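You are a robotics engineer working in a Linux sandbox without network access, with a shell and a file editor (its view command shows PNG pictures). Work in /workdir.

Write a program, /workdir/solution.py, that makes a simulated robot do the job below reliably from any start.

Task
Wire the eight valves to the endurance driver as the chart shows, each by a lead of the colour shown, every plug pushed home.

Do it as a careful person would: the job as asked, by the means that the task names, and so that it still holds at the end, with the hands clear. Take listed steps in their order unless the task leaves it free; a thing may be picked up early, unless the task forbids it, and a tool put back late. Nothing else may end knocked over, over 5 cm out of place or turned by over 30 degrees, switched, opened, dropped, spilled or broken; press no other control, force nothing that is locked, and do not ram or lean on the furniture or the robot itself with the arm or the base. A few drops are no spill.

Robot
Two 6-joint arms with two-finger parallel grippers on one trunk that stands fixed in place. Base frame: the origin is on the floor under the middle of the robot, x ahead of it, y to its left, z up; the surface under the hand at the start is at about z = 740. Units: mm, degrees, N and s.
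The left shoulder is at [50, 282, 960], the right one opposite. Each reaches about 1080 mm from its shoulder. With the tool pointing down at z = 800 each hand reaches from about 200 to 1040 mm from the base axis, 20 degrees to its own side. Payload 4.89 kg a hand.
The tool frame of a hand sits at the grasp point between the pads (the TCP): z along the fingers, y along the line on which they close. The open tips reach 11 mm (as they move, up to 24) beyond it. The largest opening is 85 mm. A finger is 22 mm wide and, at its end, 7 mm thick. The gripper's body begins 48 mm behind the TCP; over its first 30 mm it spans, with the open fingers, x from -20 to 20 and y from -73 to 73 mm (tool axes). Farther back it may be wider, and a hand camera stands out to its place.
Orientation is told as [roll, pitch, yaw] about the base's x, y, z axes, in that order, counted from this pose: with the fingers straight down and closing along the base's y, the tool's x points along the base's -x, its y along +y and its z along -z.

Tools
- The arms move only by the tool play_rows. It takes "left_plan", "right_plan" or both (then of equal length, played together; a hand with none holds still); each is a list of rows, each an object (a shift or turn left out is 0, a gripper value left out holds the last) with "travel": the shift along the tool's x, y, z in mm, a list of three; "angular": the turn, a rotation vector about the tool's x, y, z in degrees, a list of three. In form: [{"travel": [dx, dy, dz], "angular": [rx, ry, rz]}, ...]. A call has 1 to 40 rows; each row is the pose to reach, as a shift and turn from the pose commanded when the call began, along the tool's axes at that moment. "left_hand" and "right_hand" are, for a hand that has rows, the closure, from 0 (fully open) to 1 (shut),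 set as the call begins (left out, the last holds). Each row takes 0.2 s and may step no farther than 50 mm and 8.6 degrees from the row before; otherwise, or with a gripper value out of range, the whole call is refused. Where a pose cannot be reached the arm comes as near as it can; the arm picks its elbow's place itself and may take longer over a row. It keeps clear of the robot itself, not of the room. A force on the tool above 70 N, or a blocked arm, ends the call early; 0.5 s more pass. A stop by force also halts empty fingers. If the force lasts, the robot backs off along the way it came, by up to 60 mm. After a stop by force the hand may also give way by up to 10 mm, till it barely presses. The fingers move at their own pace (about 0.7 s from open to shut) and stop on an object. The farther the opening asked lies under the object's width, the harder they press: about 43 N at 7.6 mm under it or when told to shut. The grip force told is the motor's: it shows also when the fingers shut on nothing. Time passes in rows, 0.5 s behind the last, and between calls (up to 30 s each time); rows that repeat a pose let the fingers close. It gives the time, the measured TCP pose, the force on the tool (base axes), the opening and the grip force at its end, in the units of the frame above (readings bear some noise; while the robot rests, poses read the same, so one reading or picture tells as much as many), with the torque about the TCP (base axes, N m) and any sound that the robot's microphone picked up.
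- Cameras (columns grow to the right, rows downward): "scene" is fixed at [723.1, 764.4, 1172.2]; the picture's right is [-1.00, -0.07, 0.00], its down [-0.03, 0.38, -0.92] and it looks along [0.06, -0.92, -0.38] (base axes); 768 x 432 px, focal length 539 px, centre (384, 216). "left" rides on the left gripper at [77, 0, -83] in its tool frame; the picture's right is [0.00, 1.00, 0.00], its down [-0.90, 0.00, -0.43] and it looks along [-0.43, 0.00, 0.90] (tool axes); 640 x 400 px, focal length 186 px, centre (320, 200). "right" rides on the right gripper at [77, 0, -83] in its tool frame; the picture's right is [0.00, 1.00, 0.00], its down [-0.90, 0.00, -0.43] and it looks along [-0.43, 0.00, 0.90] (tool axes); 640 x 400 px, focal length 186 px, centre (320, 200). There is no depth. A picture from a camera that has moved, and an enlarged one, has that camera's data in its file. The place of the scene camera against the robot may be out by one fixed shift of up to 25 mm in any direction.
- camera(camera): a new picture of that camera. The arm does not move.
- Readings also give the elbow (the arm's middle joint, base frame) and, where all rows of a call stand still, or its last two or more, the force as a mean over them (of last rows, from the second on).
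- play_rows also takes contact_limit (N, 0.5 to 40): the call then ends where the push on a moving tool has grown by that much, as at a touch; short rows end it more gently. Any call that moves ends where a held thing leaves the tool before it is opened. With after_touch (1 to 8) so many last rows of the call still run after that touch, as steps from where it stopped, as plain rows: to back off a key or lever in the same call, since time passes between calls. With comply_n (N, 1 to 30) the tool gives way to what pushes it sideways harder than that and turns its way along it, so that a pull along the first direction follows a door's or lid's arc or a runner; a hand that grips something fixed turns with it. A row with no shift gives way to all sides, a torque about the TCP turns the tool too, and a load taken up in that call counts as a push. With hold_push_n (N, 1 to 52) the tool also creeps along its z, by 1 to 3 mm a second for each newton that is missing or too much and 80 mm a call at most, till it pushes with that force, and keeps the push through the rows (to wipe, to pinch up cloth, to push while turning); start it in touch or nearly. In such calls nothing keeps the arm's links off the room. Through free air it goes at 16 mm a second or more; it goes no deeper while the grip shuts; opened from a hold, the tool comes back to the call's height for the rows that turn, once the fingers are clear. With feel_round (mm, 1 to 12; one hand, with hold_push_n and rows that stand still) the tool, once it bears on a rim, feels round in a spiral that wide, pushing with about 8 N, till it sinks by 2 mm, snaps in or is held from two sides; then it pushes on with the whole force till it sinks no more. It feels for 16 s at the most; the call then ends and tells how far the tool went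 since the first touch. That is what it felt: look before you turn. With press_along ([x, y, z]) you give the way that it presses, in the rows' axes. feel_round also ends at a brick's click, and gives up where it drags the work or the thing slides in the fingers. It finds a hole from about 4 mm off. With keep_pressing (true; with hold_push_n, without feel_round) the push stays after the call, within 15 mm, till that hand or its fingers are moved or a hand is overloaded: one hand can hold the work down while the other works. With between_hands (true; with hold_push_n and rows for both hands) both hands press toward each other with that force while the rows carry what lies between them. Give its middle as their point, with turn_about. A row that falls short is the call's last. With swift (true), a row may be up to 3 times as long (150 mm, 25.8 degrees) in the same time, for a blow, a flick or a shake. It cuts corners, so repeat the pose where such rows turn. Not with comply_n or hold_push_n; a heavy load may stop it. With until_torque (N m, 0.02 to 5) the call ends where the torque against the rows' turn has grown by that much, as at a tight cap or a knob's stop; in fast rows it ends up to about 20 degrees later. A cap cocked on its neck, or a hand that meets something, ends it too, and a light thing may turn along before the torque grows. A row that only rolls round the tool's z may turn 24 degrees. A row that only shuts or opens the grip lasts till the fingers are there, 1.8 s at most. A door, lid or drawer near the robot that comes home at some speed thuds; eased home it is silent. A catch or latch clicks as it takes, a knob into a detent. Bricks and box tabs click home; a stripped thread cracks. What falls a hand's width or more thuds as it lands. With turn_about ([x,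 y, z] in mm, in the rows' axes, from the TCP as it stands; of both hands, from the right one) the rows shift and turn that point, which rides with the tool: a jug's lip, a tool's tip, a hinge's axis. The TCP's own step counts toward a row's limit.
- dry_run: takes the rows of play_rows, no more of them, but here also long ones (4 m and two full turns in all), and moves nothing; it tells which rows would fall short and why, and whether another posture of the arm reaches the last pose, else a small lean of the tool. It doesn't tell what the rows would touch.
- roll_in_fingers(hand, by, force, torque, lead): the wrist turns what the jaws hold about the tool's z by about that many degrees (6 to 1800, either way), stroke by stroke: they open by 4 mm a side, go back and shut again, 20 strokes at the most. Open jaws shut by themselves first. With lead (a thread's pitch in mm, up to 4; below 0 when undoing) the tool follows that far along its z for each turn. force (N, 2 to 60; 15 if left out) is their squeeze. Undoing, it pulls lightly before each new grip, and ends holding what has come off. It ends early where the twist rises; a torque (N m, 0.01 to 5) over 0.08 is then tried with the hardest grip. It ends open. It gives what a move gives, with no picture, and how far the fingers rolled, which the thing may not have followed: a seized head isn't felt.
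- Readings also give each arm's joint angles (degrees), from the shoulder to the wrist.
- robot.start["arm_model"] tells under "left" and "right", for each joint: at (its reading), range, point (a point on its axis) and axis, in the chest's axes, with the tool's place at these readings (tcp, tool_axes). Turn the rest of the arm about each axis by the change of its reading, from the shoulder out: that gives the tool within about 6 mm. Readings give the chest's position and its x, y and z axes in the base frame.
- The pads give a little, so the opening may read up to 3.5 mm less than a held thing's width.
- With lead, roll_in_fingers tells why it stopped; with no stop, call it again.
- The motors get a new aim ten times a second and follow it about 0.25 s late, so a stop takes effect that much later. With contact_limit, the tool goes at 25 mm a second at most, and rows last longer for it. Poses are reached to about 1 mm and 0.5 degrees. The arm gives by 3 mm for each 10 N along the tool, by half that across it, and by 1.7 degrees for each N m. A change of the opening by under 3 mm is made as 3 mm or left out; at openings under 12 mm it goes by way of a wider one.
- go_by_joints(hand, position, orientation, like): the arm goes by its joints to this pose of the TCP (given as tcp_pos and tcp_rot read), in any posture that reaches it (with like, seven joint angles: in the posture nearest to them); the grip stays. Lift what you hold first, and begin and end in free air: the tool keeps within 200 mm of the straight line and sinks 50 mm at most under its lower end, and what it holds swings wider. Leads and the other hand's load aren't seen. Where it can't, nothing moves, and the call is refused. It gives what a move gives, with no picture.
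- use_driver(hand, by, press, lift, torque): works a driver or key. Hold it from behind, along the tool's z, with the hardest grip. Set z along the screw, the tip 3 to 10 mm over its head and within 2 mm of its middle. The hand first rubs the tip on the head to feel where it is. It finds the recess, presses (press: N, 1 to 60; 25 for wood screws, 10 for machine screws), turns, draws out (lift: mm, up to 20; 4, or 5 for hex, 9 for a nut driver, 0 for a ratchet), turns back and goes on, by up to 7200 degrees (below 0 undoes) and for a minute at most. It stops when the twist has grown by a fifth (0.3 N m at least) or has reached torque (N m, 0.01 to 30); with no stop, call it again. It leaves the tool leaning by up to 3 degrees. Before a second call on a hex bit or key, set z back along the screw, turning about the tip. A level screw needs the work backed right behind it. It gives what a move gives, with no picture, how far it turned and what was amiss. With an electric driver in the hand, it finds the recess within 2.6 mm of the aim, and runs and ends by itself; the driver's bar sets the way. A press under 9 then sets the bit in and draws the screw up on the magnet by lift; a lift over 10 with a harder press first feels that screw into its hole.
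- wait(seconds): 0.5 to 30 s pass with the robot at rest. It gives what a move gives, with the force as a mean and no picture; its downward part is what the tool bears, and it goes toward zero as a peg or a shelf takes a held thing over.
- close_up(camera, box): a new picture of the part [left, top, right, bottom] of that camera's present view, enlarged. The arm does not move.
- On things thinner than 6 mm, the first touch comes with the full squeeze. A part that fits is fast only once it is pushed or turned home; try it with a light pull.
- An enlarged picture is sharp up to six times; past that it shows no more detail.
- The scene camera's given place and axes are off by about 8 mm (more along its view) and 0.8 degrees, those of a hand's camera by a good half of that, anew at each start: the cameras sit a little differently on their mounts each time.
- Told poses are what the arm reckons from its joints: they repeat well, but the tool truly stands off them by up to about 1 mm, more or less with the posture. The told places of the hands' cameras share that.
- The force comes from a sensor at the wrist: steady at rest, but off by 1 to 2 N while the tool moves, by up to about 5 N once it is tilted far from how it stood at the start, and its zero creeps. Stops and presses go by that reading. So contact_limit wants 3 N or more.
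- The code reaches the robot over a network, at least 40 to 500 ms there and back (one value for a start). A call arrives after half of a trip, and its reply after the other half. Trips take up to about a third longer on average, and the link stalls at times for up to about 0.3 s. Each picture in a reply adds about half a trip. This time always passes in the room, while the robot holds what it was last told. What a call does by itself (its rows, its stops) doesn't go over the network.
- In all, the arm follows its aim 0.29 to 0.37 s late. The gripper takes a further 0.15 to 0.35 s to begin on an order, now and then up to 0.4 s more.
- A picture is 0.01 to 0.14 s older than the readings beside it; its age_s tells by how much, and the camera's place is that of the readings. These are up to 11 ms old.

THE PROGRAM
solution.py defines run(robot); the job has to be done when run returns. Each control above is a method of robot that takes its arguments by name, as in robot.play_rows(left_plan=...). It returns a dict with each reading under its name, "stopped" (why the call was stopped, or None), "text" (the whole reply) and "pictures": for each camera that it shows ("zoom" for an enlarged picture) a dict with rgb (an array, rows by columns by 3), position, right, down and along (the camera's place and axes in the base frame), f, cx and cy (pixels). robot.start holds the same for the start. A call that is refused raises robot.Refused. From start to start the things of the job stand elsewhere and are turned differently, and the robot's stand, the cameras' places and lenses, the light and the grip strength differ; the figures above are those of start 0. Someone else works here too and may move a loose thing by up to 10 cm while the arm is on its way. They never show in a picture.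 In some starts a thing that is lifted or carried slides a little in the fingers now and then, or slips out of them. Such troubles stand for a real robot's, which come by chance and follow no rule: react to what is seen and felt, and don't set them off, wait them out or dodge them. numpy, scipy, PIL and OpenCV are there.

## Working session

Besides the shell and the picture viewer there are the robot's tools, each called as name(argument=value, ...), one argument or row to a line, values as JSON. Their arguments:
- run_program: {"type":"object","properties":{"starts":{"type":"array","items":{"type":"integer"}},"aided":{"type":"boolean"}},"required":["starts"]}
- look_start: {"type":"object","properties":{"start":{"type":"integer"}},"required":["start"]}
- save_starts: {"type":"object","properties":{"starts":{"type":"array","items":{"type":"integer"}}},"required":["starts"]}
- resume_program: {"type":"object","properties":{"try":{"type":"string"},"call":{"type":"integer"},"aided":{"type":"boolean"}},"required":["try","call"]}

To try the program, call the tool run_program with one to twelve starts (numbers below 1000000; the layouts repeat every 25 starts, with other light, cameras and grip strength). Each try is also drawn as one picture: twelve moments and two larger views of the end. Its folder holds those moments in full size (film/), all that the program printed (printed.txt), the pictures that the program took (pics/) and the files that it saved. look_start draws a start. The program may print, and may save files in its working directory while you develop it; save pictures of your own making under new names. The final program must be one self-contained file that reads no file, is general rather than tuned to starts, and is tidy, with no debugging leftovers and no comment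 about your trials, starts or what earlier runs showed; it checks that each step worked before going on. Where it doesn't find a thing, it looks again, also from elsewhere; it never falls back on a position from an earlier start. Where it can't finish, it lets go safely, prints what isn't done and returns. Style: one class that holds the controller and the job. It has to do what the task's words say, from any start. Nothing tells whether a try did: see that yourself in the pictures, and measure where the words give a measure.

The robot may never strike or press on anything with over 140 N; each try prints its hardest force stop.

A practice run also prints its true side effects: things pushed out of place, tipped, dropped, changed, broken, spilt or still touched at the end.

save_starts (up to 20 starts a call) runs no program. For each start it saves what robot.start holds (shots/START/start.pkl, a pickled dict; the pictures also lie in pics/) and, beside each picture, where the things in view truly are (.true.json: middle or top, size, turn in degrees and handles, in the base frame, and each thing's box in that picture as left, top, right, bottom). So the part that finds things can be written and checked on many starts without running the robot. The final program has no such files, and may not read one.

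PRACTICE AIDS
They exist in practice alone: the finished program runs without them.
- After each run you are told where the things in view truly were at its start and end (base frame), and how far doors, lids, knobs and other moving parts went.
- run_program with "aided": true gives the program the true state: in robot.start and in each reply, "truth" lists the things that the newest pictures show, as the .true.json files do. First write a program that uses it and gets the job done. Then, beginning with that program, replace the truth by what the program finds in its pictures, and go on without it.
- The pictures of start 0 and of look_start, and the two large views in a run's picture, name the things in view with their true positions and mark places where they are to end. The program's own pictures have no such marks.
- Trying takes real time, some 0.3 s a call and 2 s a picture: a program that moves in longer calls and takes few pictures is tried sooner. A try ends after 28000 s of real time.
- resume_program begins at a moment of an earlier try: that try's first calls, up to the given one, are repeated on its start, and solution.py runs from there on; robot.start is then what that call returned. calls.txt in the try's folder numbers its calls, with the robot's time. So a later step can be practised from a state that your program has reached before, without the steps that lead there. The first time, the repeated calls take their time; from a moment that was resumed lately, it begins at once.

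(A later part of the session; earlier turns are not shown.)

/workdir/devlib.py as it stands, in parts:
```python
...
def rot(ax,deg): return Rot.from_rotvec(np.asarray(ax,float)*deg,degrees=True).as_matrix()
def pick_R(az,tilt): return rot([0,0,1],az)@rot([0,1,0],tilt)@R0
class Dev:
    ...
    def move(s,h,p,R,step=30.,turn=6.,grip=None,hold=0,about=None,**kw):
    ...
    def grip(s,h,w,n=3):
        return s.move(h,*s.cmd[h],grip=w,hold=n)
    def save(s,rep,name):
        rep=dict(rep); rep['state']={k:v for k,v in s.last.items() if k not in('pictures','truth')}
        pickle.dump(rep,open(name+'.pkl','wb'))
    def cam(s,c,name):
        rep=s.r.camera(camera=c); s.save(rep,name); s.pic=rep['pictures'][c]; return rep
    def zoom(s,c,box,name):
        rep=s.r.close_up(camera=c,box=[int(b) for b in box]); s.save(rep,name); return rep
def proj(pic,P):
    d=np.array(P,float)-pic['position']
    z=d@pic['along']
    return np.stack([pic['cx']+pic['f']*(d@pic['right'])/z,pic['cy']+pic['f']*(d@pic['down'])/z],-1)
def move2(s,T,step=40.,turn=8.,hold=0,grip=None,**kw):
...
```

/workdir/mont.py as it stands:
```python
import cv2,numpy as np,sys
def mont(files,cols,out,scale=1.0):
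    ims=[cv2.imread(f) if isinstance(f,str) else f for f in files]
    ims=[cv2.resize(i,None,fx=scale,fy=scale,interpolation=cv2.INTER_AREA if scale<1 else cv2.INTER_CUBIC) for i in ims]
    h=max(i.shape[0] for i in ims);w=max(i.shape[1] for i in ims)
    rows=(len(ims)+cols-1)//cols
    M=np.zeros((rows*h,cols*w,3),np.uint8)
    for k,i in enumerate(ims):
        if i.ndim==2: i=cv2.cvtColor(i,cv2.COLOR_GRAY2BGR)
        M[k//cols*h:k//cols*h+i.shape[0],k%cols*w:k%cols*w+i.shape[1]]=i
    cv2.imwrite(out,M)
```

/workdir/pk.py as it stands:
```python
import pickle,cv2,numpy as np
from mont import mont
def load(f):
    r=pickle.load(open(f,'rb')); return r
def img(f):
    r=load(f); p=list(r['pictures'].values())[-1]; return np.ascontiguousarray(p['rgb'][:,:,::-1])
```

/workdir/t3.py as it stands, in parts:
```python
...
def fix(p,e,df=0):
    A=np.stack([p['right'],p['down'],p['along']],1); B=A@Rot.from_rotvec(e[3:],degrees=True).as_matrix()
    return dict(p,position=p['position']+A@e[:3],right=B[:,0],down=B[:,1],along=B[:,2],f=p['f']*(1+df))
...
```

run_program(
  starts=[0,4,7,10],
)

```text
start 0: the program ran to its end; ended at 22 s after 28 calls; force stops 0; side effects: none; picture: runs/006_start0/film.png
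truly, at the start (base frame, mm): yellow test lead middle [1026.0, 246.0, 743.0]; yellow plug middle [924.0, 284.0, 747.0], turned -98.0 degrees; yellow plug middle [918.0, 237.0, 747.0], turned -98.0 degrees; blue test lead middle [1008.0, 135.0, 743.0]; blue plug middle [913.0, 186.0, 747.0], turned -105.0 degrees; blue plug middle [901.0, 138.0, 747.0], turned -106.0 degrees; blue test lead middle [933.0, -13.0, 743.0]; blue plug middle [831.0, 20.0, 747.0], turned -95.0 degrees; blue plug middle [827.0, -28.0, 747.0], turned -95.0 degrees; yellow test lead middle [931.0, 101.0, 744.0]; yellow plug middle [825.0, 102.0, 747.0], turned -78.0 degrees; yellow plug middle [830.0, 64.0, 747.0], turned -80.0 degrees; blue test lead middle [933.0, -198.0, 743.0]; blue plug middle [836.0, -151.0, 747.0], turned -103.0 degrees; blue plug middle [825.0, -198.0, 747.0], turned -103.0 degrees; yellow test lead middle [937.0, -104.0, 743.0]
truly, at the end (base frame, mm): yellow test lead middle [1026.0, 246.0, 743.0]; yellow plug middle [924.0, 284.0, 747.0], turned -98.0 degrees; yellow plug middle [918.0, 237.0, 747.0], turned -98.0 degrees; blue test lead middle [1008.0, 135.0, 743.0]; blue plug middle [913.0, 186.0, 747.0], turned -105.0 degrees; blue plug middle [901.0, 138.0, 747.0], turned -106.0 degrees; blue test lead middle [933.0, -13.0, 743.0]; blue plug middle [831.0, 20.0, 747.0], turned -95.0 degrees; blue plug middle [827.0, -28.0, 747.0], turned -95.0 degrees; yellow test lead middle [931.0, 101.0, 744.0]; yellow plug middle [825.0, 102.0, 747.0], turned -78.0 degrees; yellow plug middle [830.0, 64.0, 747.0], turned -80.0 degrees; blue test lead middle [933.0, -198.0, 743.0]; blue plug middle [836.0, -151.0, 747.0], turned -103.0 degrees; blue plug middle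 [825.0, -198.0, 747.0], turned -103.0 degrees; yellow test lead middle [937.0, -104.0, 743.0]
mv2 [array([-0.3, -0.3,  0. ]), array([ 0. , -0.2,  0.4])] None 2.3 real 2.3
mv2 [array([-0.8,  0.2, -0.2]), array([ 0.1, -0.5,  0.3])] None 6.7 real 1.5
mv2 [array([-0.4, -0.3,  0.2]), array([ 0.3, -0.2,  0.7])] None 9.6 real 2.2
mv2 [array([-0.6,  0.2,  0.1]), array([-0.3, -0.3,  0.8])] None 12.7 real 2.5
mv2 [array([ 0. , -0.1,  0.4]), array([ 0.8, -0.1,  0.3])] None 16.6 real 3.7
mv2 [array([-0.6,  0. , -0.1]), array([-0.2,  0.3,  0.5])] None 20.5 real 3.3

start 4: the program ran to its end; ended at 29 s after 28 calls; force stops 0; side effects: none; picture: runs/006_start4/film.png
truly, at the start (base frame, mm): yellow test lead middle [965.0, 302.0, 743.0]; yellow plug middle [867.0, 348.0, 747.0], turned -102.0 degrees; yellow plug middle [857.0, 301.0, 747.0], turned -102.0 degrees; blue test lead middle [1003.0, 184.0, 743.0]; blue plug middle [921.0, 254.0, 747.0], turned -118.0 degrees; blue plug middle [899.0, 211.0, 747.0], turned -118.0 degrees; blue test lead middle [973.0, 77.0, 743.0]; blue plug middle [865.0, 76.0, 747.0], turned -77.0 degrees; blue plug middle [876.0, 29.0, 747.0], turned -77.0 degrees; yellow test lead middle [917.0, 198.0, 744.0]; yellow plug middle [812.0, 205.0, 747.0], turned -79.0 degrees; yellow plug middle [821.0, 158.0, 747.0], turned -80.0 degrees; blue test lead middle [966.0, -160.0, 745.0]; blue plug middle [874.0, -104.0, 747.0], turned -107.0 degrees; blue plug middle [858.0, -150.0, 747.0], turned -105.0 degrees; yellow test lead middle [900.0, -109.0, 743.0]
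truly, at the end (base frame, mm): yellow test lead middle [965.0, 302.0, 743.0]; yellow plug middle [867.0, 348.0, 747.0], turned -102.0 degrees; yellow plug middle [857.0, 301.0, 747.0], turned -102.0 degrees; blue test lead middle [1003.0, 184.0, 743.0]; blue plug middle [921.0, 254.0, 747.0], turned -118.0 degrees; blue plug middle [899.0, 211.0, 747.0], turned -118.0 degrees; blue test lead middle [973.0, 77.0, 743.0]; blue plug middle [865.0, 76.0, 747.0], turned -77.0 degrees; blue plug middle [876.0, 29.0, 747.0], turned -77.0 degrees; yellow test lead middle [917.0, 198.0, 744.0]; yellow plug middle [812.0, 205.0, 747.0], turned -79.0 degrees; yellow plug middle [821.0, 158.0, 747.0], turned -80.0 degrees; blue test lead middle [966.0, -160.0, 745.0]; blue plug middle [874.0, -104.0, 747.0], turned -107.0 degrees; blue plug middle [858.0, -150.0, 747.0], turned -105.0 degrees; yellow test lead middle [900.0, -109.0, 743.0]
mv2 [array([-0.1, -0.4, -0.1]), array([ 0.2, -0.9, -0.5])] None 2.9 real 3.2
mv2 [array([ 0. , -0.1,  0.3]), array([-0.3, -0.9,  0. ])] None 10.0 real 2.1
mv2 [array([0.4, 0.3, 0. ]), array([-0.8, -0.4,  0. ])] None 13.7 real 2.7
mv2 [array([-0.4,  0.1,  0.2]), array([-0.5, -0.5,  0.8])] None 17.6 real 3.5
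mv2 [array([0.4, 0. , 0.2]), array([ 0. , -0.6,  0.3])] None 22.2 real 4.3
mv2 [array([-0.4,  0.1,  0.2]), array([-0.2, -0.4,  0.5])] None 26.9 real 4.4

start 7: the program ran to its end; ended at 26 s after 28 calls; force stops 0; side effects: none; picture: runs/006_start7/film.png
truly, at the start (base frame, mm): yellow test lead middle [995.0, 356.0, 744.0]; yellow plug middle [900.0, 410.0, 747.0], turned -111.0 degrees; yellow plug middle [891.0, 371.0, 747.0], turned -110.0 degrees; blue test lead middle [965.0, 336.0, 745.0]; blue plug middle [866.0, 336.0, 748.0], turned 82.0 degrees; blue plug middle [865.0, 298.0, 747.0], turned 114.0 degrees; blue test lead middle [942.0, 107.0, 743.0]; blue plug middle [836.0, 129.0, 747.0], turned -89.0 degrees; blue plug middle [837.0, 81.0, 747.0], turned -89.0 degrees; yellow test lead middle [911.0, 176.0, 743.0]; yellow plug middle [815.0, 225.0, 747.0], turned -104.0 degrees; yellow plug middle [803.0, 178.0, 747.0], turned -104.0 degrees; blue test lead middle [947.0, -88.0, 759.0]; blue plug middle [840.0, -77.0, 747.0], turned 62.0 degrees; blue plug middle [851.0, -115.0, 747.0], turned 139.0 degrees; yellow test lead middle [946.0, -34.0, 743.0]
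truly, at the end (base frame, mm): yellow test lead middle [995.0, 356.0, 744.0]; yellow plug middle [900.0, 410.0, 747.0], turned -111.0 degrees; yellow plug middle [891.0, 371.0, 747.0], turned -110.0 degrees; blue test lead middle [965.0, 336.0, 745.0]; blue plug middle [866.0, 336.0, 748.0], turned 82.0 degrees; blue plug middle [865.0, 298.0, 747.0], turned 114.0 degrees; blue test lead middle [942.0, 107.0, 743.0]; blue plug middle [836.0, 129.0, 747.0], turned -89.0 degrees; blue plug middle [837.0, 81.0, 747.0], turned -89.0 degrees; yellow test lead middle [911.0, 176.0, 743.0]; yellow plug middle [815.0, 225.0, 747.0], turned -104.0 degrees; yellow plug middle [803.0, 178.0, 747.0], turned -104.0 degrees; blue test lead middle [947.0, -88.0, 759.0]; blue plug middle [840.0, -77.0, 747.0], turned 62.0 degrees; blue plug middle [851.0, -115.0, 747.0], turned 139.0 degrees; yellow test lead middle [946.0, -34.0, 743.0]
mv2 [array([-0.4, -0.6,  0.5]), array([ 0.1, -0.2,  0.3])] None 2.5 real 2.4
mv2 [array([-0.4, -0.3,  0.3]), array([-0.8, -0.3,  0.4])] None 8.5 real 1.9
mv2 [array([0.6, 0.4, 0.5]), array([0.2, 0.2, 0.2])] None 11.8 real 2.3
mv2 [array([0.1, 0. , 0.9]), array([-0.1,  0. ,  0.4])] None 15.3 real 2.6
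mv2 [array([0.1, 0.4, 0.5]), array([ 0.1, -0.4,  0.6])] None 19.7 real 3.4
mv2 [array([0.2, 0.4, 0.4]), array([-0.4, -0.2,  0.2])] None 24.0 real 3.5

start 10: the program ran to its end; ended at 25 s after 28 calls; force stops 0; side effects: none; picture: runs/006_start10/film.png
truly, at the start (base frame, mm): yellow test lead middle [985.0, 404.0, 743.0]; yellow plug middle [878.0, 424.0, 747.0], turned -88.0 degrees; yellow plug middle [880.0, 376.0, 747.0], turned -88.0 degrees; blue test lead middle [950.0, 240.0, 744.0]; blue plug middle [871.0, 316.0, 747.0], turned -124.0 degrees; blue plug middle [852.0, 278.0, 747.0], turned -125.0 degrees; blue test lead middle [931.0, 111.0, 743.0]; blue plug middle [827.0, 138.0, 747.0], turned -92.0 degrees; blue plug middle [826.0, 91.0, 747.0], turned -92.0 degrees; yellow test lead middle [921.0, 233.0, 746.0]; yellow plug middle [822.0, 242.0, 748.0], turned 76.0 degrees; yellow plug middle [822.0, 197.0, 747.0], turned 116.0 degrees; blue test lead middle [976.0, -108.0, 743.0]; blue plug middle [881.0, -56.0, 747.0], turned -105.0 degrees; blue plug middle [869.0, -102.0, 747.0], turned -105.0 degrees; yellow test lead middle [910.0, -27.0, 743.0]
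truly, at the end (base frame, mm): yellow test lead middle [985.0, 404.0, 743.0]; yellow plug middle [878.0, 424.0, 747.0], turned -88.0 degrees; yellow plug middle [880.0, 376.0, 747.0], turned -88.0 degrees; blue test lead middle [950.0, 240.0, 744.0]; blue plug middle [871.0, 316.0, 747.0], turned -124.0 degrees; blue plug middle [852.0, 278.0, 747.0], turned -125.0 degrees; blue test lead middle [931.0, 111.0, 743.0]; blue plug middle [827.0, 138.0, 747.0], turned -92.0 degrees; blue plug middle [826.0, 91.0, 747.0], turned -92.0 degrees; yellow test lead middle [921.0, 233.0, 746.0]; yellow plug middle [822.0, 242.0, 748.0], turned 76.0 degrees; yellow plug middle [822.0, 197.0, 747.0], turned 116.0 degrees; blue test lead middle [976.0, -108.0, 743.0]; blue plug middle [881.0, -56.0, 747.0], turned -105.0 degrees; blue plug middle [869.0, -102.0, 747.0], turned -105.0 degrees; yellow test lead middle [910.0, -27.0, 743.0]
mv2 [array([ 0.1, -0.5, -0.4]), array([-0.3,  0. , -0.5])] None 3.0 real 3.3
mv2 [array([ 0. , -0.1,  0.1]), array([-0.5, -0.1, -0.2])] None 8.4 real 1.7
mv2 [array([ 0.1, -0.2,  0.3]), array([-0.3, -0.2,  0.1])] None 11.6 real 2.7
mv2 [array([-0.3, -0.3,  0.2]), array([-0.7, -0.2,  0. ])] None 14.9 real 3.1
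mv2 [array([ 0.4, -0.2,  0. ]), array([ 0.1, -0.2, -0.2])] None 19.0 real 3.9
mv2 [array([-0.3, -0.2, -0.2]), array([-0.6,  0.6,  0.4])] None 23.1 real 4.5
```

```bash
cd /workdir; ls runs; python3 -c "
from pk import *
import glob
d=glob.glob('runs/*_start7')[-1]
mont([img(f'{d}/{n}.pkl') for n in 'left0 left0z0 left0z1 left0z2 left0z3 left1 left2 left3 left4 left5 left5z right0'.split()],3,'v/a.png')
"
```

```text
003_start0
004_start0
005_start0
006_start0
006_start10
006_start4
006_start7
```

View /workdir/v/a.png

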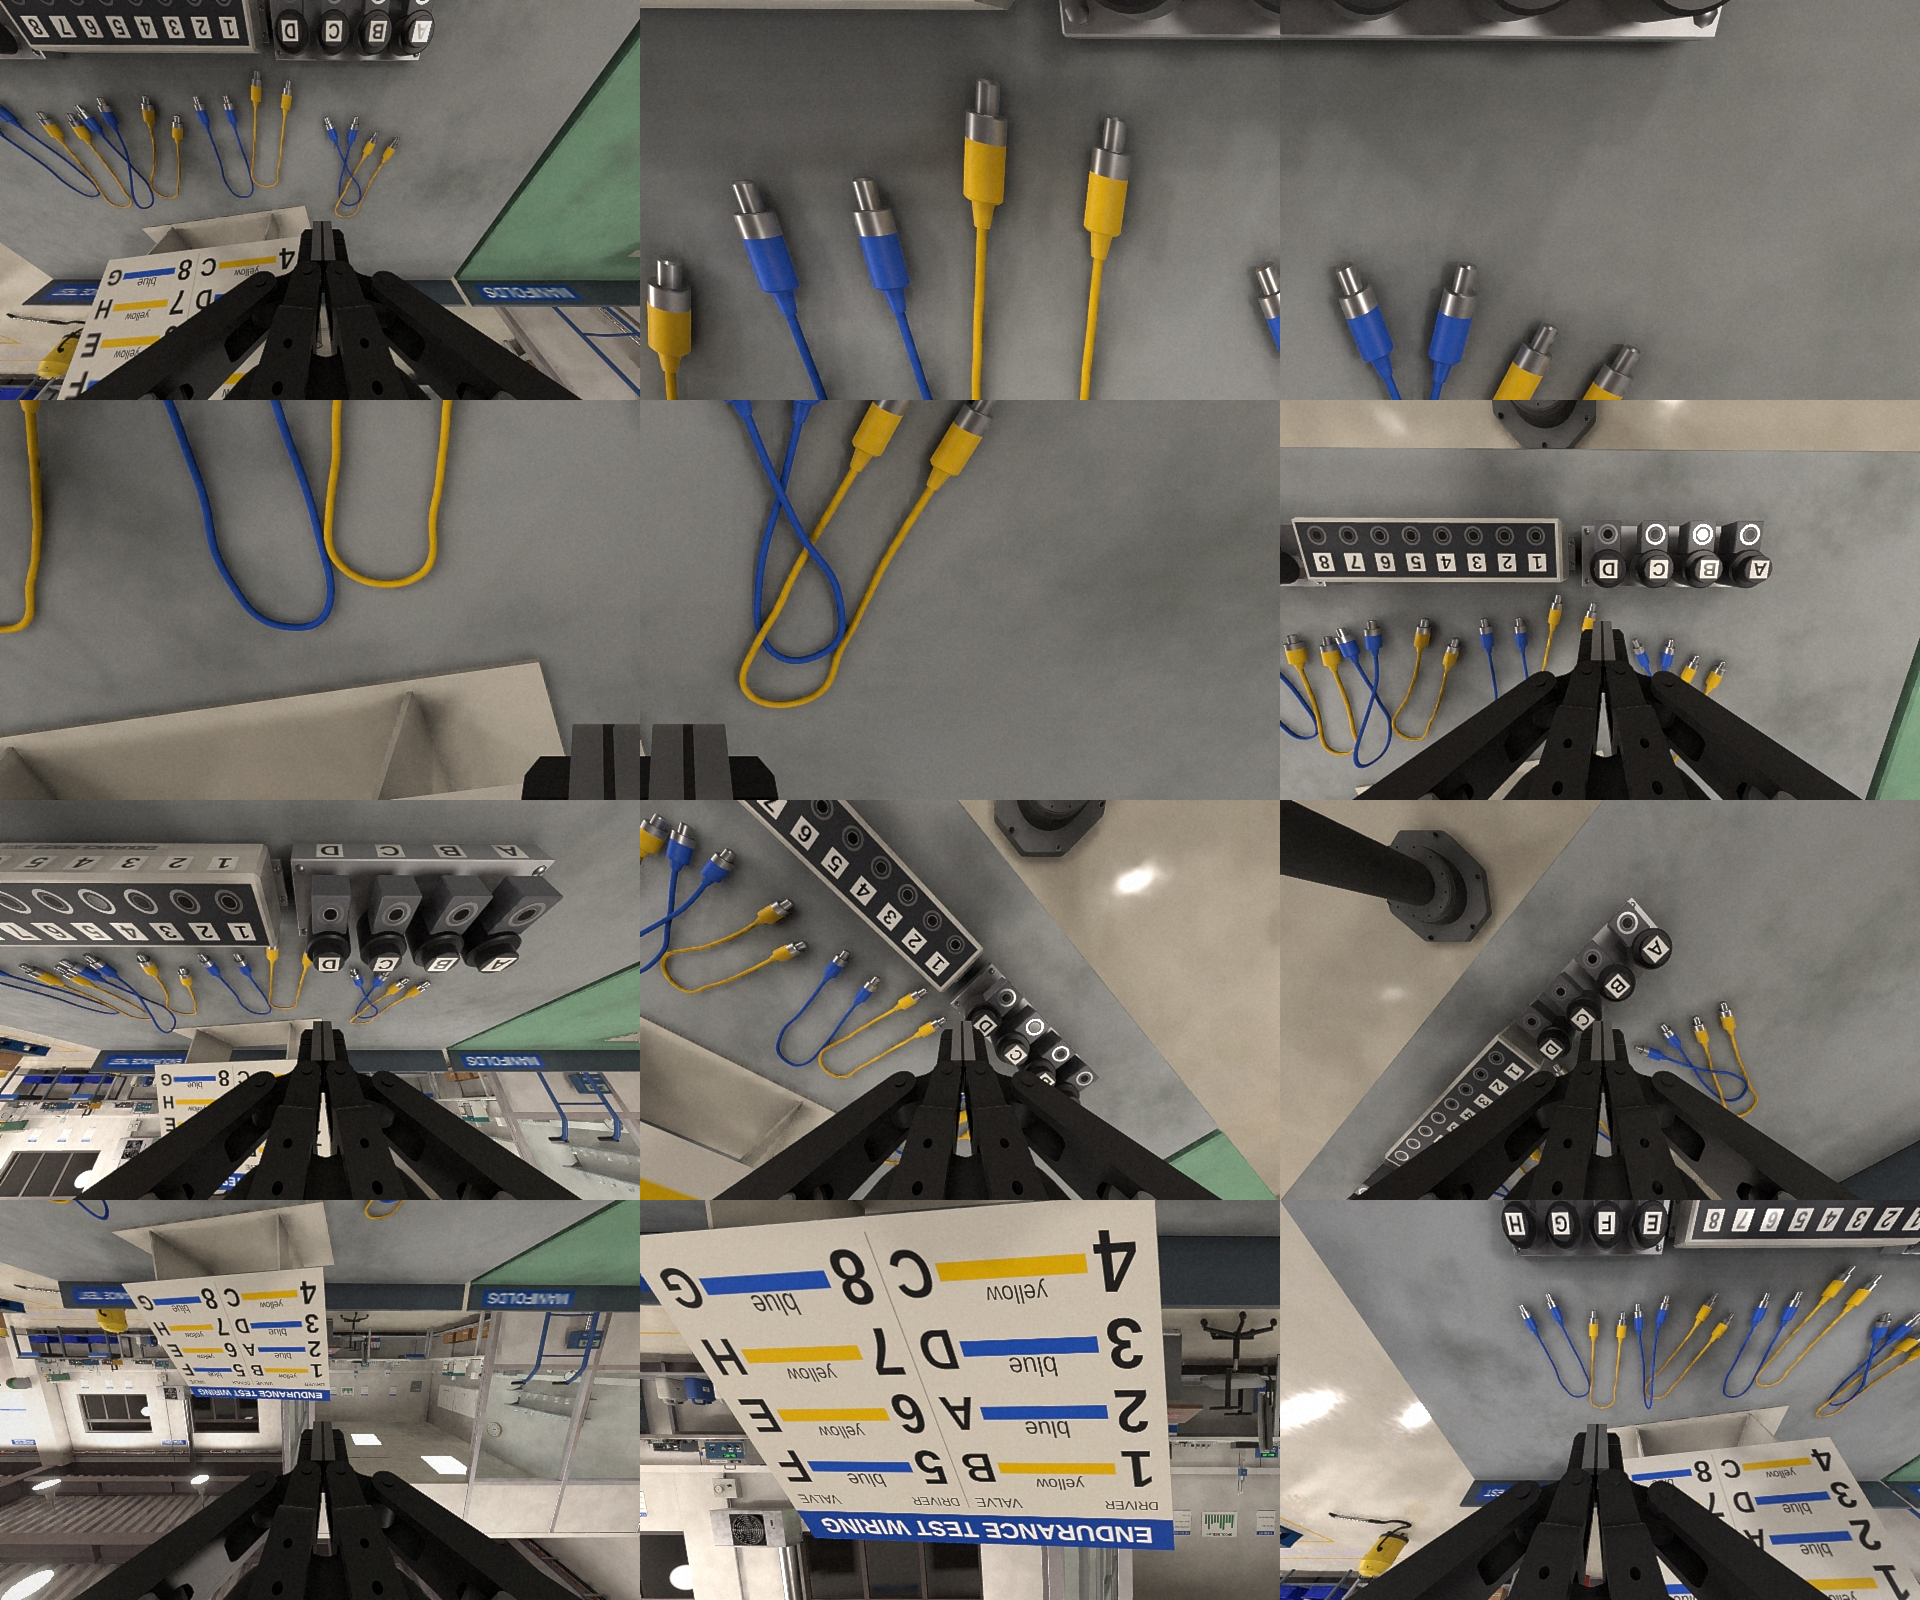

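```bash
cd /workdir; cat > body.py <<'E'
def run(robot):
    D=Dev(robot); h='left'
    key=round(robot.start['left_tcp_pos'][0])
    c,az={668:([924,284,747],-8),599:([900,410,747],-21),485:([871,316,747],-34),666:([812,205,747],11)}[key]
    tail=rot([0,0,1],az)@[1,0,0]
    g=np.array(c,float)+tail*4
    R=pick_R(az,0); o=[0,0,18.5]
    D.move2({h:(g+[0,0,70],R),'right':([700,-200,1100],pick_R(60,-50))},grip=26)
    D.move(h,g,R,about=o,step=20,hold=1)
    D.grip(h,0)
    D.cam('right','a0')
    D.move(h,g+[10,0,120],pick_R(az,-10),about=o,step=20)
    D.cam('right','a1')
    D.move(h,g+[10,0,240],pick_R(az,-20),about=o,step=20)
    D.cam('right','a2')
    D.move(h,g+[0,0,360],pick_R(az,-30),about=o,step=20)
    D.cam('right','a3')
    D.move(h,[830,250,1200],pick_R(0,-30),about=o,step=20)
    D.cam('right','a4')
    D.cam('scene','a5')
    D.cam('left','a6')
    D.move(h,[760,150,1300],pick_R(0,0),about=o,step=20)
    for k in range(3): D.zoom('right',[240,130,400,230],'z%d'%k)
    D.cam('right','a7')
    D.cam('left','a8')
E
cat devlib.py body.py > solution.py
```

```text
(no output)
```

run_program(
  starts=[0,4,7,10],
)

```text
start 0: the program ran to its end; ended at 21 s after 20 calls; force stops 0; side effects: wr yellow1 a is still touched; picture: runs/007_start0/film.png
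truly, at the start (base frame, mm): yellow test lead middle [1026.0, 246.0, 743.0]; yellow plug middle [924.0, 284.0, 747.0], turned -98.0 degrees; yellow plug middle [918.0, 237.0, 747.0], turned -98.0 degrees; blue test lead middle [1008.0, 135.0, 743.0]; blue plug middle [913.0, 186.0, 747.0], turned -105.0 degrees; blue plug middle [901.0, 138.0, 747.0], turned -106.0 degrees; blue test lead middle [933.0, -13.0, 743.0]; blue plug middle [831.0, 20.0, 747.0], turned -95.0 degrees; blue plug middle [827.0, -28.0, 747.0], turned -95.0 degrees; yellow test lead middle [931.0, 101.0, 744.0]; yellow plug middle [825.0, 102.0, 747.0], turned -78.0 degrees; yellow plug middle [830.0, 64.0, 747.0], turned -80.0 degrees; blue test lead middle [933.0, -198.0, 743.0]; blue plug middle [836.0, -151.0, 747.0], turned -103.0 degrees; blue plug middle [825.0, -198.0, 747.0], turned -103.0 degrees; yellow test lead middle [937.0, -104.0, 743.0]
truly, at the end (base frame, mm): yellow test lead middle [837.0, 190.0, 1125.0]; yellow plug middle [777.0, 182.0, 1267.0], turned -90.0 degrees; yellow plug middle [841.0, 179.0, 936.0], turned 83.0 degrees; blue test lead middle [1008.0, 135.0, 743.0]; blue plug middle [913.0, 186.0, 747.0], turned -105.0 degrees; blue plug middle [901.0, 138.0, 747.0], turned -106.0 degrees; blue test lead middle [933.0, -13.0, 743.0]; blue plug middle [831.0, 20.0, 747.0], turned -95.0 degrees; blue plug middle [827.0, -28.0, 747.0], turned -95.0 degrees; yellow test lead middle [931.0, 101.0, 744.0]; yellow plug middle [825.0, 102.0, 747.0], turned -78.0 degrees; yellow plug middle [830.0, 64.0, 747.0], turned -80.0 degrees; blue test lead middle [933.0, -198.0, 743.0]; blue plug middle [836.0, -151.0, 747.0], turned -103.0 degrees; blue plug middle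 [825.0, -198.0, 747.0], turned -103.0 degrees; yellow test lead middle [937.0, -104.0, 743.0]
mv2 [array([ 0.2, -0.2, -0.8]), array([0.1, 0.1, 0.5])] None 2.9 real 2.5
mv [928.  283.4 765.5] err [-0.1 -0.4  0.1] [-0.1 -0.1  0.1] F [0.1, -0.6, 0.5] w 26.5 0.1 stop None t 4.5 real 1.3 []
mv [928.  283.4 765.5] err [-0.1 -0.4  0.1] [-0.1 -0.1  0.1] F [0.0, -0.8, 0.7] w 14.0 42.9 stop None t 6.7 real 2.3 []
mv [934.8 283.9 885.2] err [ 0.1  0.4 -0.2] [-0.2  0.2  0.1] F [-0.1, -0.7, -0.1] w 14.0 42.7 stop None t 9.1 real 4.2 []
mv [ 931.7  284.3 1004.4] err [-0.2 -0.   0.4] [-0.1  0.3  0.2] F [0.0, -0.5, 0.3] w 14.0 43.0 stop None t 11.3 real 4.7 []
mv [ 918.8  284.7 1123. ] err [-0.5 -0.2 -0.6] [-0.1 -0.1  0. ] F [-0.4, -0.5, 0.3] w 14.0 42.5 stop None t 13.9 real 5.6 []
mv [ 820.8  250.  1216. ] err [-0.   0.1 -0.7] [-0.2  0.2  0.2] F [0.1, -0.2, 0.0] w 14.0 43.2 stop None t 16.3 real 4.8 []
mv [ 760.   150.  1318.5] err [ 17.7  31.7 -32. ] [ 0.  -9.8  0.1] F [-0.3, 0.0, 0.3] w 14.0 42.4 stop None t 19.3 real 5.1 []

start 4: the program ran to its end; ended at 26 s after 20 calls; force stops 0; side effects: wr yellow4 a is still touched; picture: runs/007_start4/film.png
truly, at the start (base frame, mm): yellow test lead middle [965.0, 302.0, 743.0]; yellow plug middle [867.0, 348.0, 747.0], turned -102.0 degrees; yellow plug middle [857.0, 301.0, 747.0], turned -102.0 degrees; blue test lead middle [1003.0, 184.0, 743.0]; blue plug middle [921.0, 254.0, 747.0], turned -118.0 degrees; blue plug middle [899.0, 211.0, 747.0], turned -118.0 degrees; blue test lead middle [973.0, 77.0, 743.0]; blue plug middle [865.0, 76.0, 747.0], turned -77.0 degrees; blue plug middle [876.0, 29.0, 747.0], turned -77.0 degrees; yellow test lead middle [917.0, 198.0, 744.0]; yellow plug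 middle [812.0, 205.0, 747.0], turned -79.0 degrees; yellow plug middle [821.0, 158.0, 747.0], turned -80.0 degrees; blue test lead middle [966.0, -160.0, 745.0]; blue plug middle [874.0, -104.0, 747.0], turned -107.0 degrees; blue plug middle [858.0, -150.0, 747.0], turned -105.0 degrees; yellow test lead middle [900.0, -109.0, 743.0]
truly, at the end (base frame, mm): yellow test lead middle [965.0, 302.0, 743.0]; yellow plug middle [867.0, 348.0, 747.0], turned -102.0 degrees; yellow plug middle [857.0, 301.0, 747.0], turned -102.0 degrees; blue test lead middle [1003.0, 184.0, 743.0]; blue plug middle [921.0, 254.0, 747.0], turned -117.0 degrees; blue plug middle [899.0, 211.0, 747.0], turned -119.0 degrees; blue test lead middle [973.0, 77.0, 743.0]; blue plug middle [865.0, 76.0, 747.0], turned -77.0 degrees; blue plug middle [876.0, 29.0, 747.0], turned -77.0 degrees; yellow test lead middle [835.0, 196.0, 1123.0]; yellow plug middle [776.0, 182.0, 1267.0], turned -90.0 degrees; yellow plug middle [842.0, 183.0, 933.0], turned 99.0 degrees; blue test lead middle [966.0, -160.0, 745.0]; blue plug middle [874.0, -104.0, 747.0], turned -107.0 degrees; blue plug middle [858.0, -150.0, 747.0], turned -105.0 degrees; yellow test lead middle [900.0, -109.0, 743.0]
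mv2 [array([ 0.4, -0.4, -0.3]), array([-0.1, -1. ,  0. ])] None 3.0 real 2.8
mv [815.9 205.8 765.5] err [ 0.2 -0.2 -0.1] [-0.1 -0.   0.1] F [0.1, 0.4, -0.1] w 26.2 0.1 stop None t 4.8 real 1.6 []
mv [815.9 205.8 765.5] err [ 0.2 -0.3 -0.1] [-0.1 -0.   0.1] F [0.0, 0.2, 0.1] w 13.7 37.8 stop None t 7.2 real 2.3 []
mv [822.8 205.2 885.2] err [ 0.1 -0.1  0.5] [-0.   0.1 -0. ] F [0.0, -0.2, -0.4] w 13.7 37.9 stop None t 10.1 real 5.4 []
mv [ 819.7  204.6 1004.4] err [-0.2 -0.1  0.6] [-0.1  0.2 -0. ] F [-0.5, 0.0, -0.2] w 13.7 38.0 stop None t 13.1 real 4.7 []
mv [ 806.8  204.  1123. ] err [-0.1  0.4 -0.1] [-0.   0.2 -0.2] F [-1.4, -0.2, -0.5] w 13.7 37.9 stop None t 16.0 real 6.1 []
mv [ 820.8  250.  1216. ] err [-0.2  0.4  0.4] [-0.3  0.2  0.3] F [-1.0, 0.4, -0.7] w 13.7 37.9 stop None t 18.8 real 6.0 []
mv [ 760.   150.  1318.5] err [ 17.5  32.1 -33.1] [-0.2 -9.7  0.1] F [-0.3, 0.1, -0.2] w 13.7 37.6 stop None t 22.8 real 4.2 []

start 7: the program ran to its end; ended at 24 s after 20 calls; force stops 0; side effects: wr yellow1 a is still touched; picture: runs/007_start7/film.png
truly, at the start (base frame, mm): yellow test lead middle [995.0, 356.0, 744.0]; yellow plug middle [900.0, 410.0, 747.0], turned -111.0 degrees; yellow plug middle [891.0, 371.0, 747.0], turned -110.0 degrees; blue test lead middle [965.0, 336.0, 745.0]; blue plug middle [866.0, 336.0, 748.0], turned 82.0 degrees; blue plug middle [865.0, 298.0, 747.0], turned 114.0 degrees; blue test lead middle [942.0, 107.0, 743.0]; blue plug middle [836.0, 129.0, 747.0], turned -89.0 degrees; blue plug middle [837.0, 81.0, 747.0], turned -89.0 degrees; yellow test lead middle [911.0, 176.0, 743.0]; yellow plug middle [815.0, 225.0, 747.0], turned -104.0 degrees; yellow plug middle [803.0, 178.0, 747.0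], turned -104.0 degrees; blue test lead middle [947.0, -88.0, 759.0]; blue plug middle [840.0, -77.0, 747.0], turned 62.0 degrees; blue plug middle [851.0, -115.0, 747.0], turned 139.0 degrees; yellow test lead middle [946.0, -34.0, 743.0]
truly, at the end (base frame, mm): yellow test lead middle [837.0, 188.0, 1124.0]; yellow plug middle [776.0, 181.0, 1267.0], turned -90.0 degrees; yellow plug middle [840.0, 176.0, 935.0], turned 79.0 degrees; blue test lead middle [956.0, 371.0, 744.0]; blue plug middle [861.0, 333.0, 749.0], turned 100.0 degrees; blue plug middle [874.0, 312.0, 747.0], turned 135.0 degrees; blue test lead middle [942.0, 107.0, 743.0]; blue plug middle [836.0, 129.0, 747.0], turned -89.0 degrees; blue plug middle [837.0, 81.0, 747.0], turned -89.0 degrees; yellow test lead middle [911.0, 176.0, 743.0]; yellow plug middle [815.0, 225.0, 747.0], turned -104.0 degrees; yellow plug middle [803.0, 178.0, 747.0], turned -104.0 degrees; blue test lead middle [947.0, -88.0, 759.0]; blue plug middle [840.0, -77.0, 747.0], turned 62.0 degrees; blue plug middle [851.0, -115.0, 747.0], turned 139.0 degrees; yellow test lead middle [946.0, -34.0, 743.0]
mv2 [array([0.5, 0.3, 0.6]), array([ 0. , -0.2,  0.5])] None 2.8 real 2.5
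mv [903.7 408.6 765.5] err [0.4 0.4 0.4] [-0.2 -0.  -0. ] F [0.2, -0.5, -0.2] w 26.4 0.0 stop None t 4.6 real 1.8 []
mv [903.7 408.6 765.5] err [0.3 0.3 0.3] [-0.2 -0.  -0. ] F [0.1, -0.2, 0.1] w 14.0 29.8 stop None t 6.9 real 3.1 []
mv [910.7 409.7 885.2] err [0.2 0.4 0.2] [-0.1  0.2  0.1] F [1.2, 0.2, -0.7] w 14.0 29.5 stop None t 9.6 real 5.5 []
mv [ 907.8  410.8 1004.4] err [-0.2  0.3 -0.2] [0.2 0.2 0.1] F [1.6, 0.1, -1.5] w 14.0 30.0 stop None t 12.1 real 5.2 []
mv [ 895.1  411.9 1123. ] err [ 0.1  0.3 -0.1] [-0.2  0.3  0.3] F [1.8, 0.6, -1.4] w 14.0 30.1 stop None t 14.7 real 4.2 []
mv [ 820.8  250.  1216. ] err [ 0.2 -0.4 -0.3] [-0.1 -0.   0.1] F [1.6, 1.2, -1.4] w 14.0 29.7 stop None t 18.1 real 5.5 []
mv [ 760.   150.  1318.5] err [ 17.2  31.7 -33. ] [ 0.  -9.7  0.1] F [0.6, -0.1, -0.7] w 13.6 29.8 stop None t 21.6 real 3.9 []

start 10: the program ran to its end; ended at 24 s after 20 calls; force stops 0; side effects: wr blue2 a is still touched; picture: runs/007_start10/film.png
truly, at the start (base frame, mm): yellow test lead middle [985.0, 404.0, 743.0]; yellow plug middle [878.0, 424.0, 747.0], turned -88.0 degrees; yellow plug middle [880.0, 376.0, 747.0], turned -88.0 degrees; blue test lead middle [950.0, 240.0, 744.0]; blue plug middle [871.0, 316.0, 747.0], turned -124.0 degrees; blue plug middle [852.0, 278.0, 747.0], turned -125.0 degrees; blue test lead middle [931.0, 111.0, 743.0]; blue plug middle [827.0, 138.0, 747.0], turned -92.0 degrees; blue plug middle [826.0, 91.0, 747.0], turned -92.0 degrees; yellow test lead middle [921.0, 233.0, 746.0]; yellow plug middle [822.0, 242.0, 748.0], turned 76.0 degrees; yellow plug middle [822.0, 197.0, 747.0], turned 116.0 degrees; blue test lead middle [976.0, -108.0, 743.0]; blue plug middle [881.0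, -56.0, 747.0], turned -105.0 degrees; blue plug middle [869.0, -102.0, 747.0], turned -105.0 degrees; yellow test lead middle [910.0, -27.0, 743.0]
truly, at the end (base frame, mm): yellow test lead middle [985.0, 404.0, 743.0]; yellow plug middle [878.0, 424.0, 747.0], turned -88.0 degrees; yellow plug middle [880.0, 376.0, 747.0], turned -88.0 degrees; blue test lead middle [837.0, 187.0, 1128.0]; blue plug middle [777.0, 181.0, 1266.0], turned -90.0 degrees; blue plug middle [839.0, 173.0, 943.0], turned 77.0 degrees; blue test lead middle [931.0, 111.0, 743.0]; blue plug middle [827.0, 138.0, 747.0], turned -92.0 degrees; blue plug middle [826.0, 91.0, 747.0], turned -92.0 degrees; yellow test lead middle [913.0, 275.0, 745.0]; yellow plug middle [815.0, 238.0, 749.0], turned 102.0 degrees; yellow plug middle [830.0, 217.0, 747.0], turned 132.0 degrees; blue test lead middle [976.0, -108.0, 743.0]; blue plug middle [881.0, -56.0, 747.0], turned -105.0 degrees; blue plug middle [869.0, -102.0, 747.0], turned -105.0 degrees; yellow test lead middle [910.0, -27.0, 743.0]
mv2 [array([-0.6, -0.1,  0.4]), array([-0.3, -0.3,  0.1])] None 4.1 real 3.4
mv [874.3 313.8 765.5] err [ 0.2 -0.1  1. ] [ 0.2 -0.2  0.2] F [-1.0, 0.0, -0.1] w 26.4 0.0 stop None t 5.7 real 1.5 []
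mv [874.3 313.8 765.5] err [ 0.3 -0.1  0.9] [ 0.3 -0.1  0.2] F [-0.9, 0.1, 2.0] w 13.9 38.5 stop None t 8.7 real 3.7 []
mv [881.7 315.6 885.2] err [-0.4  0.3 -0. ] [0.1 0.1 0.2] F [0.2, -0.3, -0.3] w 13.9 38.9 stop None t 11.3 real 5.6 []
mv [ 879.1  317.3 1004.4] err [ 0.   0.4 -0.4] [-0.2  0.2  0.2] F [0.5, -0.2, -0.7] w 13.9 38.6 stop None t 13.8 real 3.8 []
mv [ 866.6  318.9 1123. ] err [ 0.3  0.1 -0. ] [-0.1  0.  -0.1] F [1.0, 0.2, -0.1] w 13.9 38.3 stop None t 16.4 real 4.4 []
mv [ 820.8  250.  1216. ] err [ 0.2  0.8 -0.4] [-0.2  0.1  0.1] F [0.9, -1.4, -1.5] w 13.9 38.7 stop None t 19.0 real 5.3 []
mv [ 760.   150.  1318.5] err [ 17.1  31.6 -33.1] [-0.  -9.7 -0.1] F [0.5, -0.2, -0.5] w 13.9 38.6 stop None t 22.2 real 3.9 []
```

```bash
cd /workdir; python3 -c "
from pk import *
import glob
ims=[]
for s in (0,4,7,10):
    d=f'runs/007_start{s}'
    ims+=[cv2.rotate(img(f'{d}/{n}.pkl'),cv2.ROTATE_180)[60:,150:490] for n in 'a0 a1 a2 a3 a4 a7'.split()]
mont(ims,6,'v/a.png')
mont([img(f'runs/007_start{s}/{n}.pkl') for s in (0,4,7,10) for n in ('a5','a6','a8')],3,'v/b.png',0.8)
"
```

```text
(no output)
```

View /workdir/v/b.png

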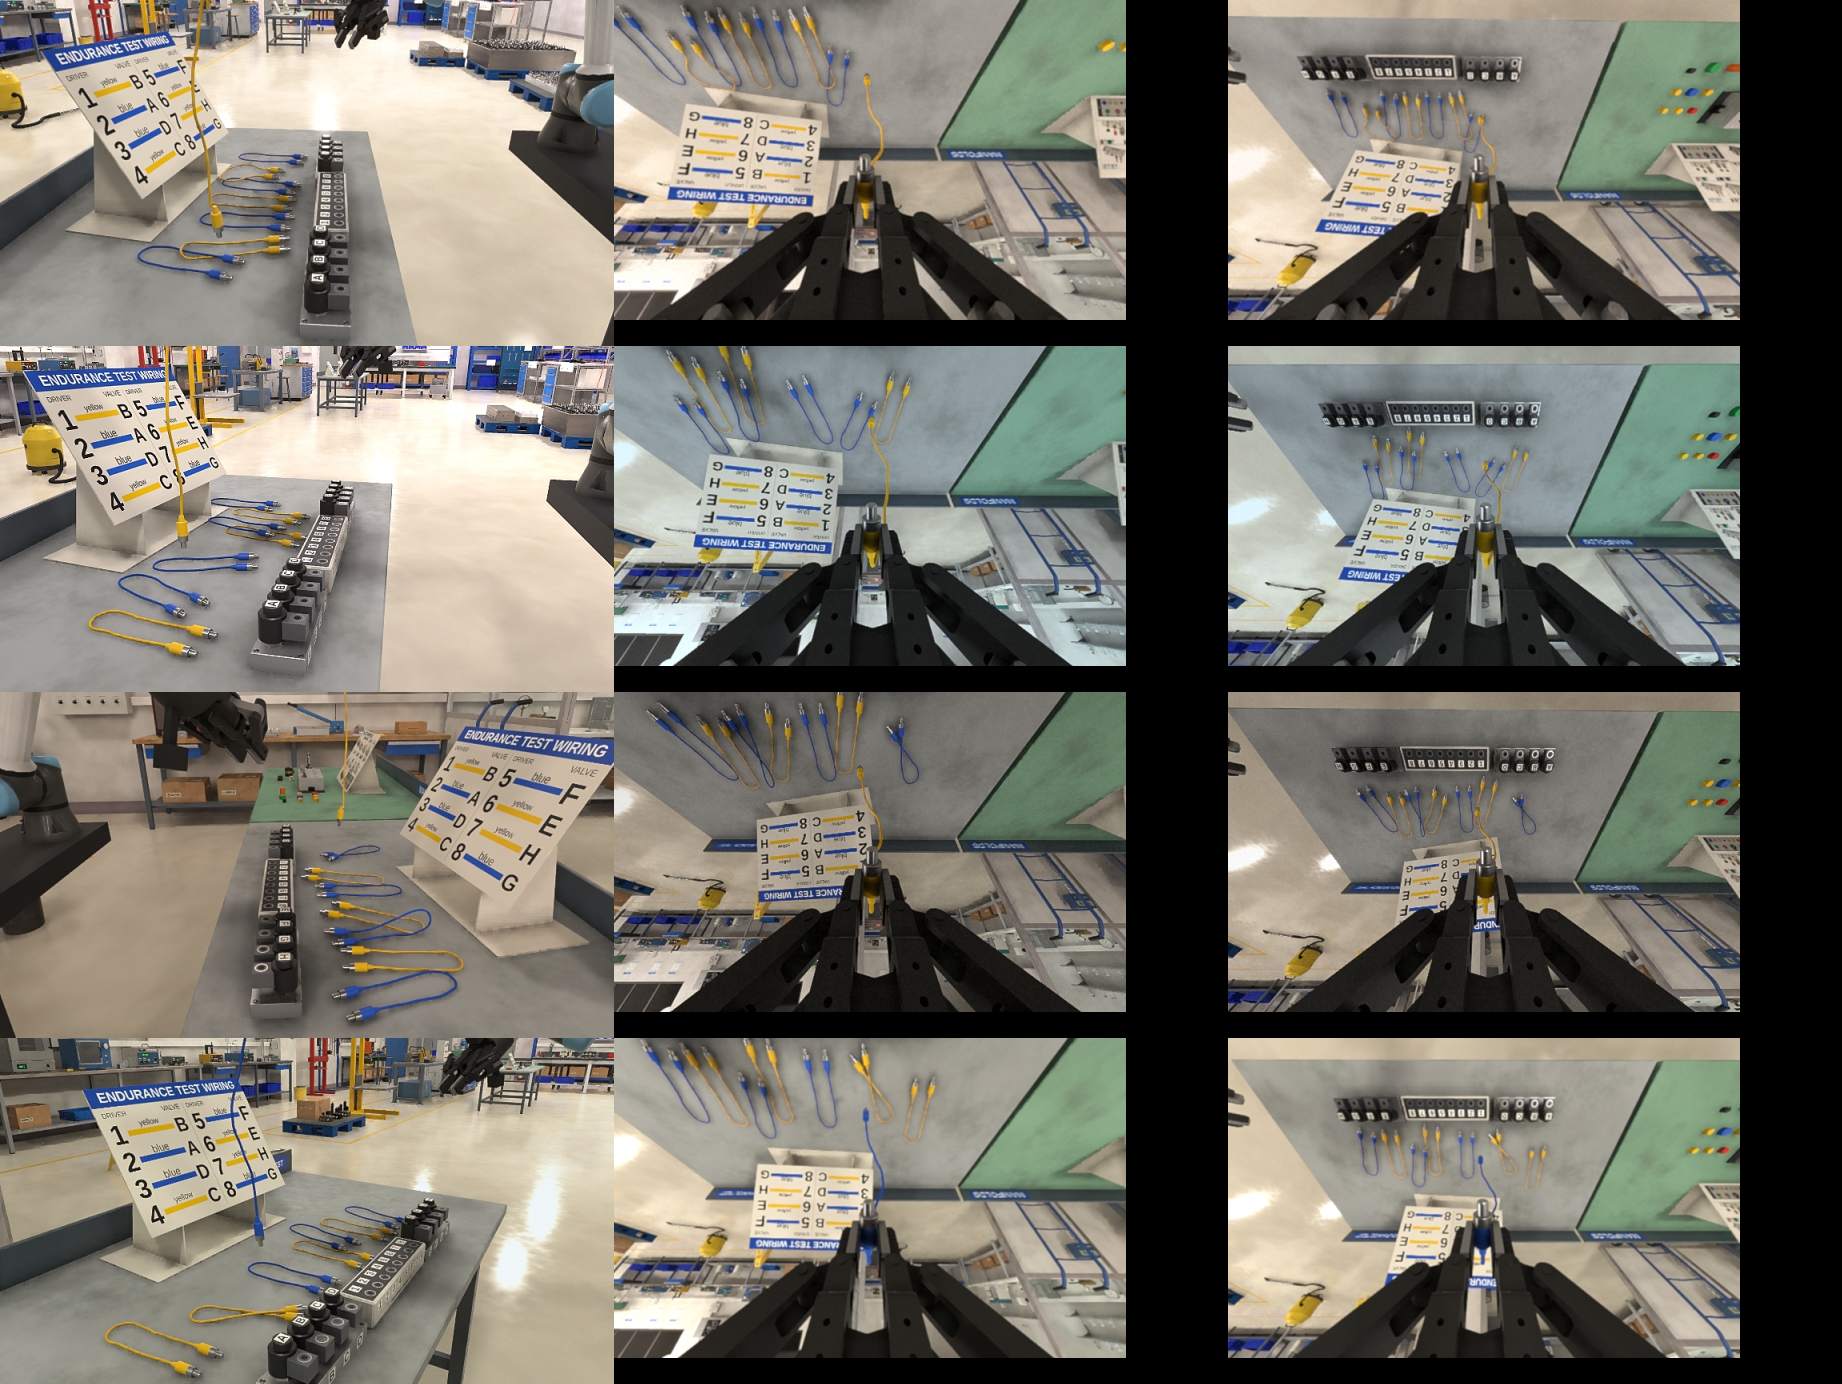

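```bash
cd /workdir; cat > t4.py <<'E'
from pk import *
from devlib import *
from t3 import fix
e=np.array([2.643,3.04,0.531,0.131,0.496,-0.081])
def P(f): return fix(list(load(f)['pictures'].values())[-1],e)
# unroll: image resampled on the plug's top line and across
def strip(p,c,a):
    c=np.array(c,float);u=p['position']-c;u-=a*(u@a);u/=np.linalg.norm(u);v=np.cross(a,u)
    s=np.arange(-32,36,0.08);t=np.arange(-12,12,0.08)
    X=c+s[None,:,None]*a+t[:,None,None]*v
    uv=proj(p,X).astype(np.float32)
    im=cv2.remap(np.ascontiguousarray(p['rgb'][:,:,::-1]),uv[...,0]-0.5,uv[...,1]-0.5,cv2.INTER_CUBIC)
    for k in range(-30,36,1):
        x=int((k+32)/0.08); cv2.line(im,(x,0),(x,14 if k%5==0 else 6),(0,0,255),1)
        if k%5==0: cv2.putText(im,str(k),(x-8,28),0,0.4,(0,0,255))
    for k in range(-10,11): 
        y=int((k+12)/0.08); cv2.line(im,(0,y),(14 if k%5==0 else 6,y),(0,0,255),1)
    print('view angle',np.degrees(np.arccos((p['position']-c)@a/np.linalg.norm(p['position']-c))),np.linalg.norm(p['position']-c))
    return im
ims=[strip(P('runs/005_start0/pa.pkl'),[825,102,747],rot([0,0,1],12)@[1,0,0]),
 strip(P('runs/003_start0/f.pkl'),[825,102,747],rot([0,0,1],12)@[1,0,0]),
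 strip(P('runs/006_start0/left0z1.pkl'),[918,237,747],rot([0,0,1],-8)@[1,0,0]),
 strip(P('runs/006_start0/left0z1.pkl'),[924,284,747],rot([0,0,1],-8)@[1,0,0]),
 strip(P('runs/006_start0/left0z0.pkl'),[825,102,747],rot([0,0,1],12)@[1,0,0]),
 strip(list(load('runs/003_start0/j.pkl')['pictures'].values())[-1],[918,237,747],rot([0,0,1],-8)@[1,0,0]),]
mont(ims,2,'v/a.png')
mont([img(f'runs/007_start{s}/z{n}.pkl') for s in (0,10) for n in range(3)],3,'v/b.png',0.6)
E
python3 t4.py
```

```text
view angle 109.7268063820415 126.70166222312882
view angle 112.64034622933158 170.57420714672946
view angle 113.90604189452749 375.2867913954259
view angle 113.82765267093446 374.9650367760625
view angle 92.26843332814556 390.55990402134944
view angle 112.20442085701022 704.9339047031289
```

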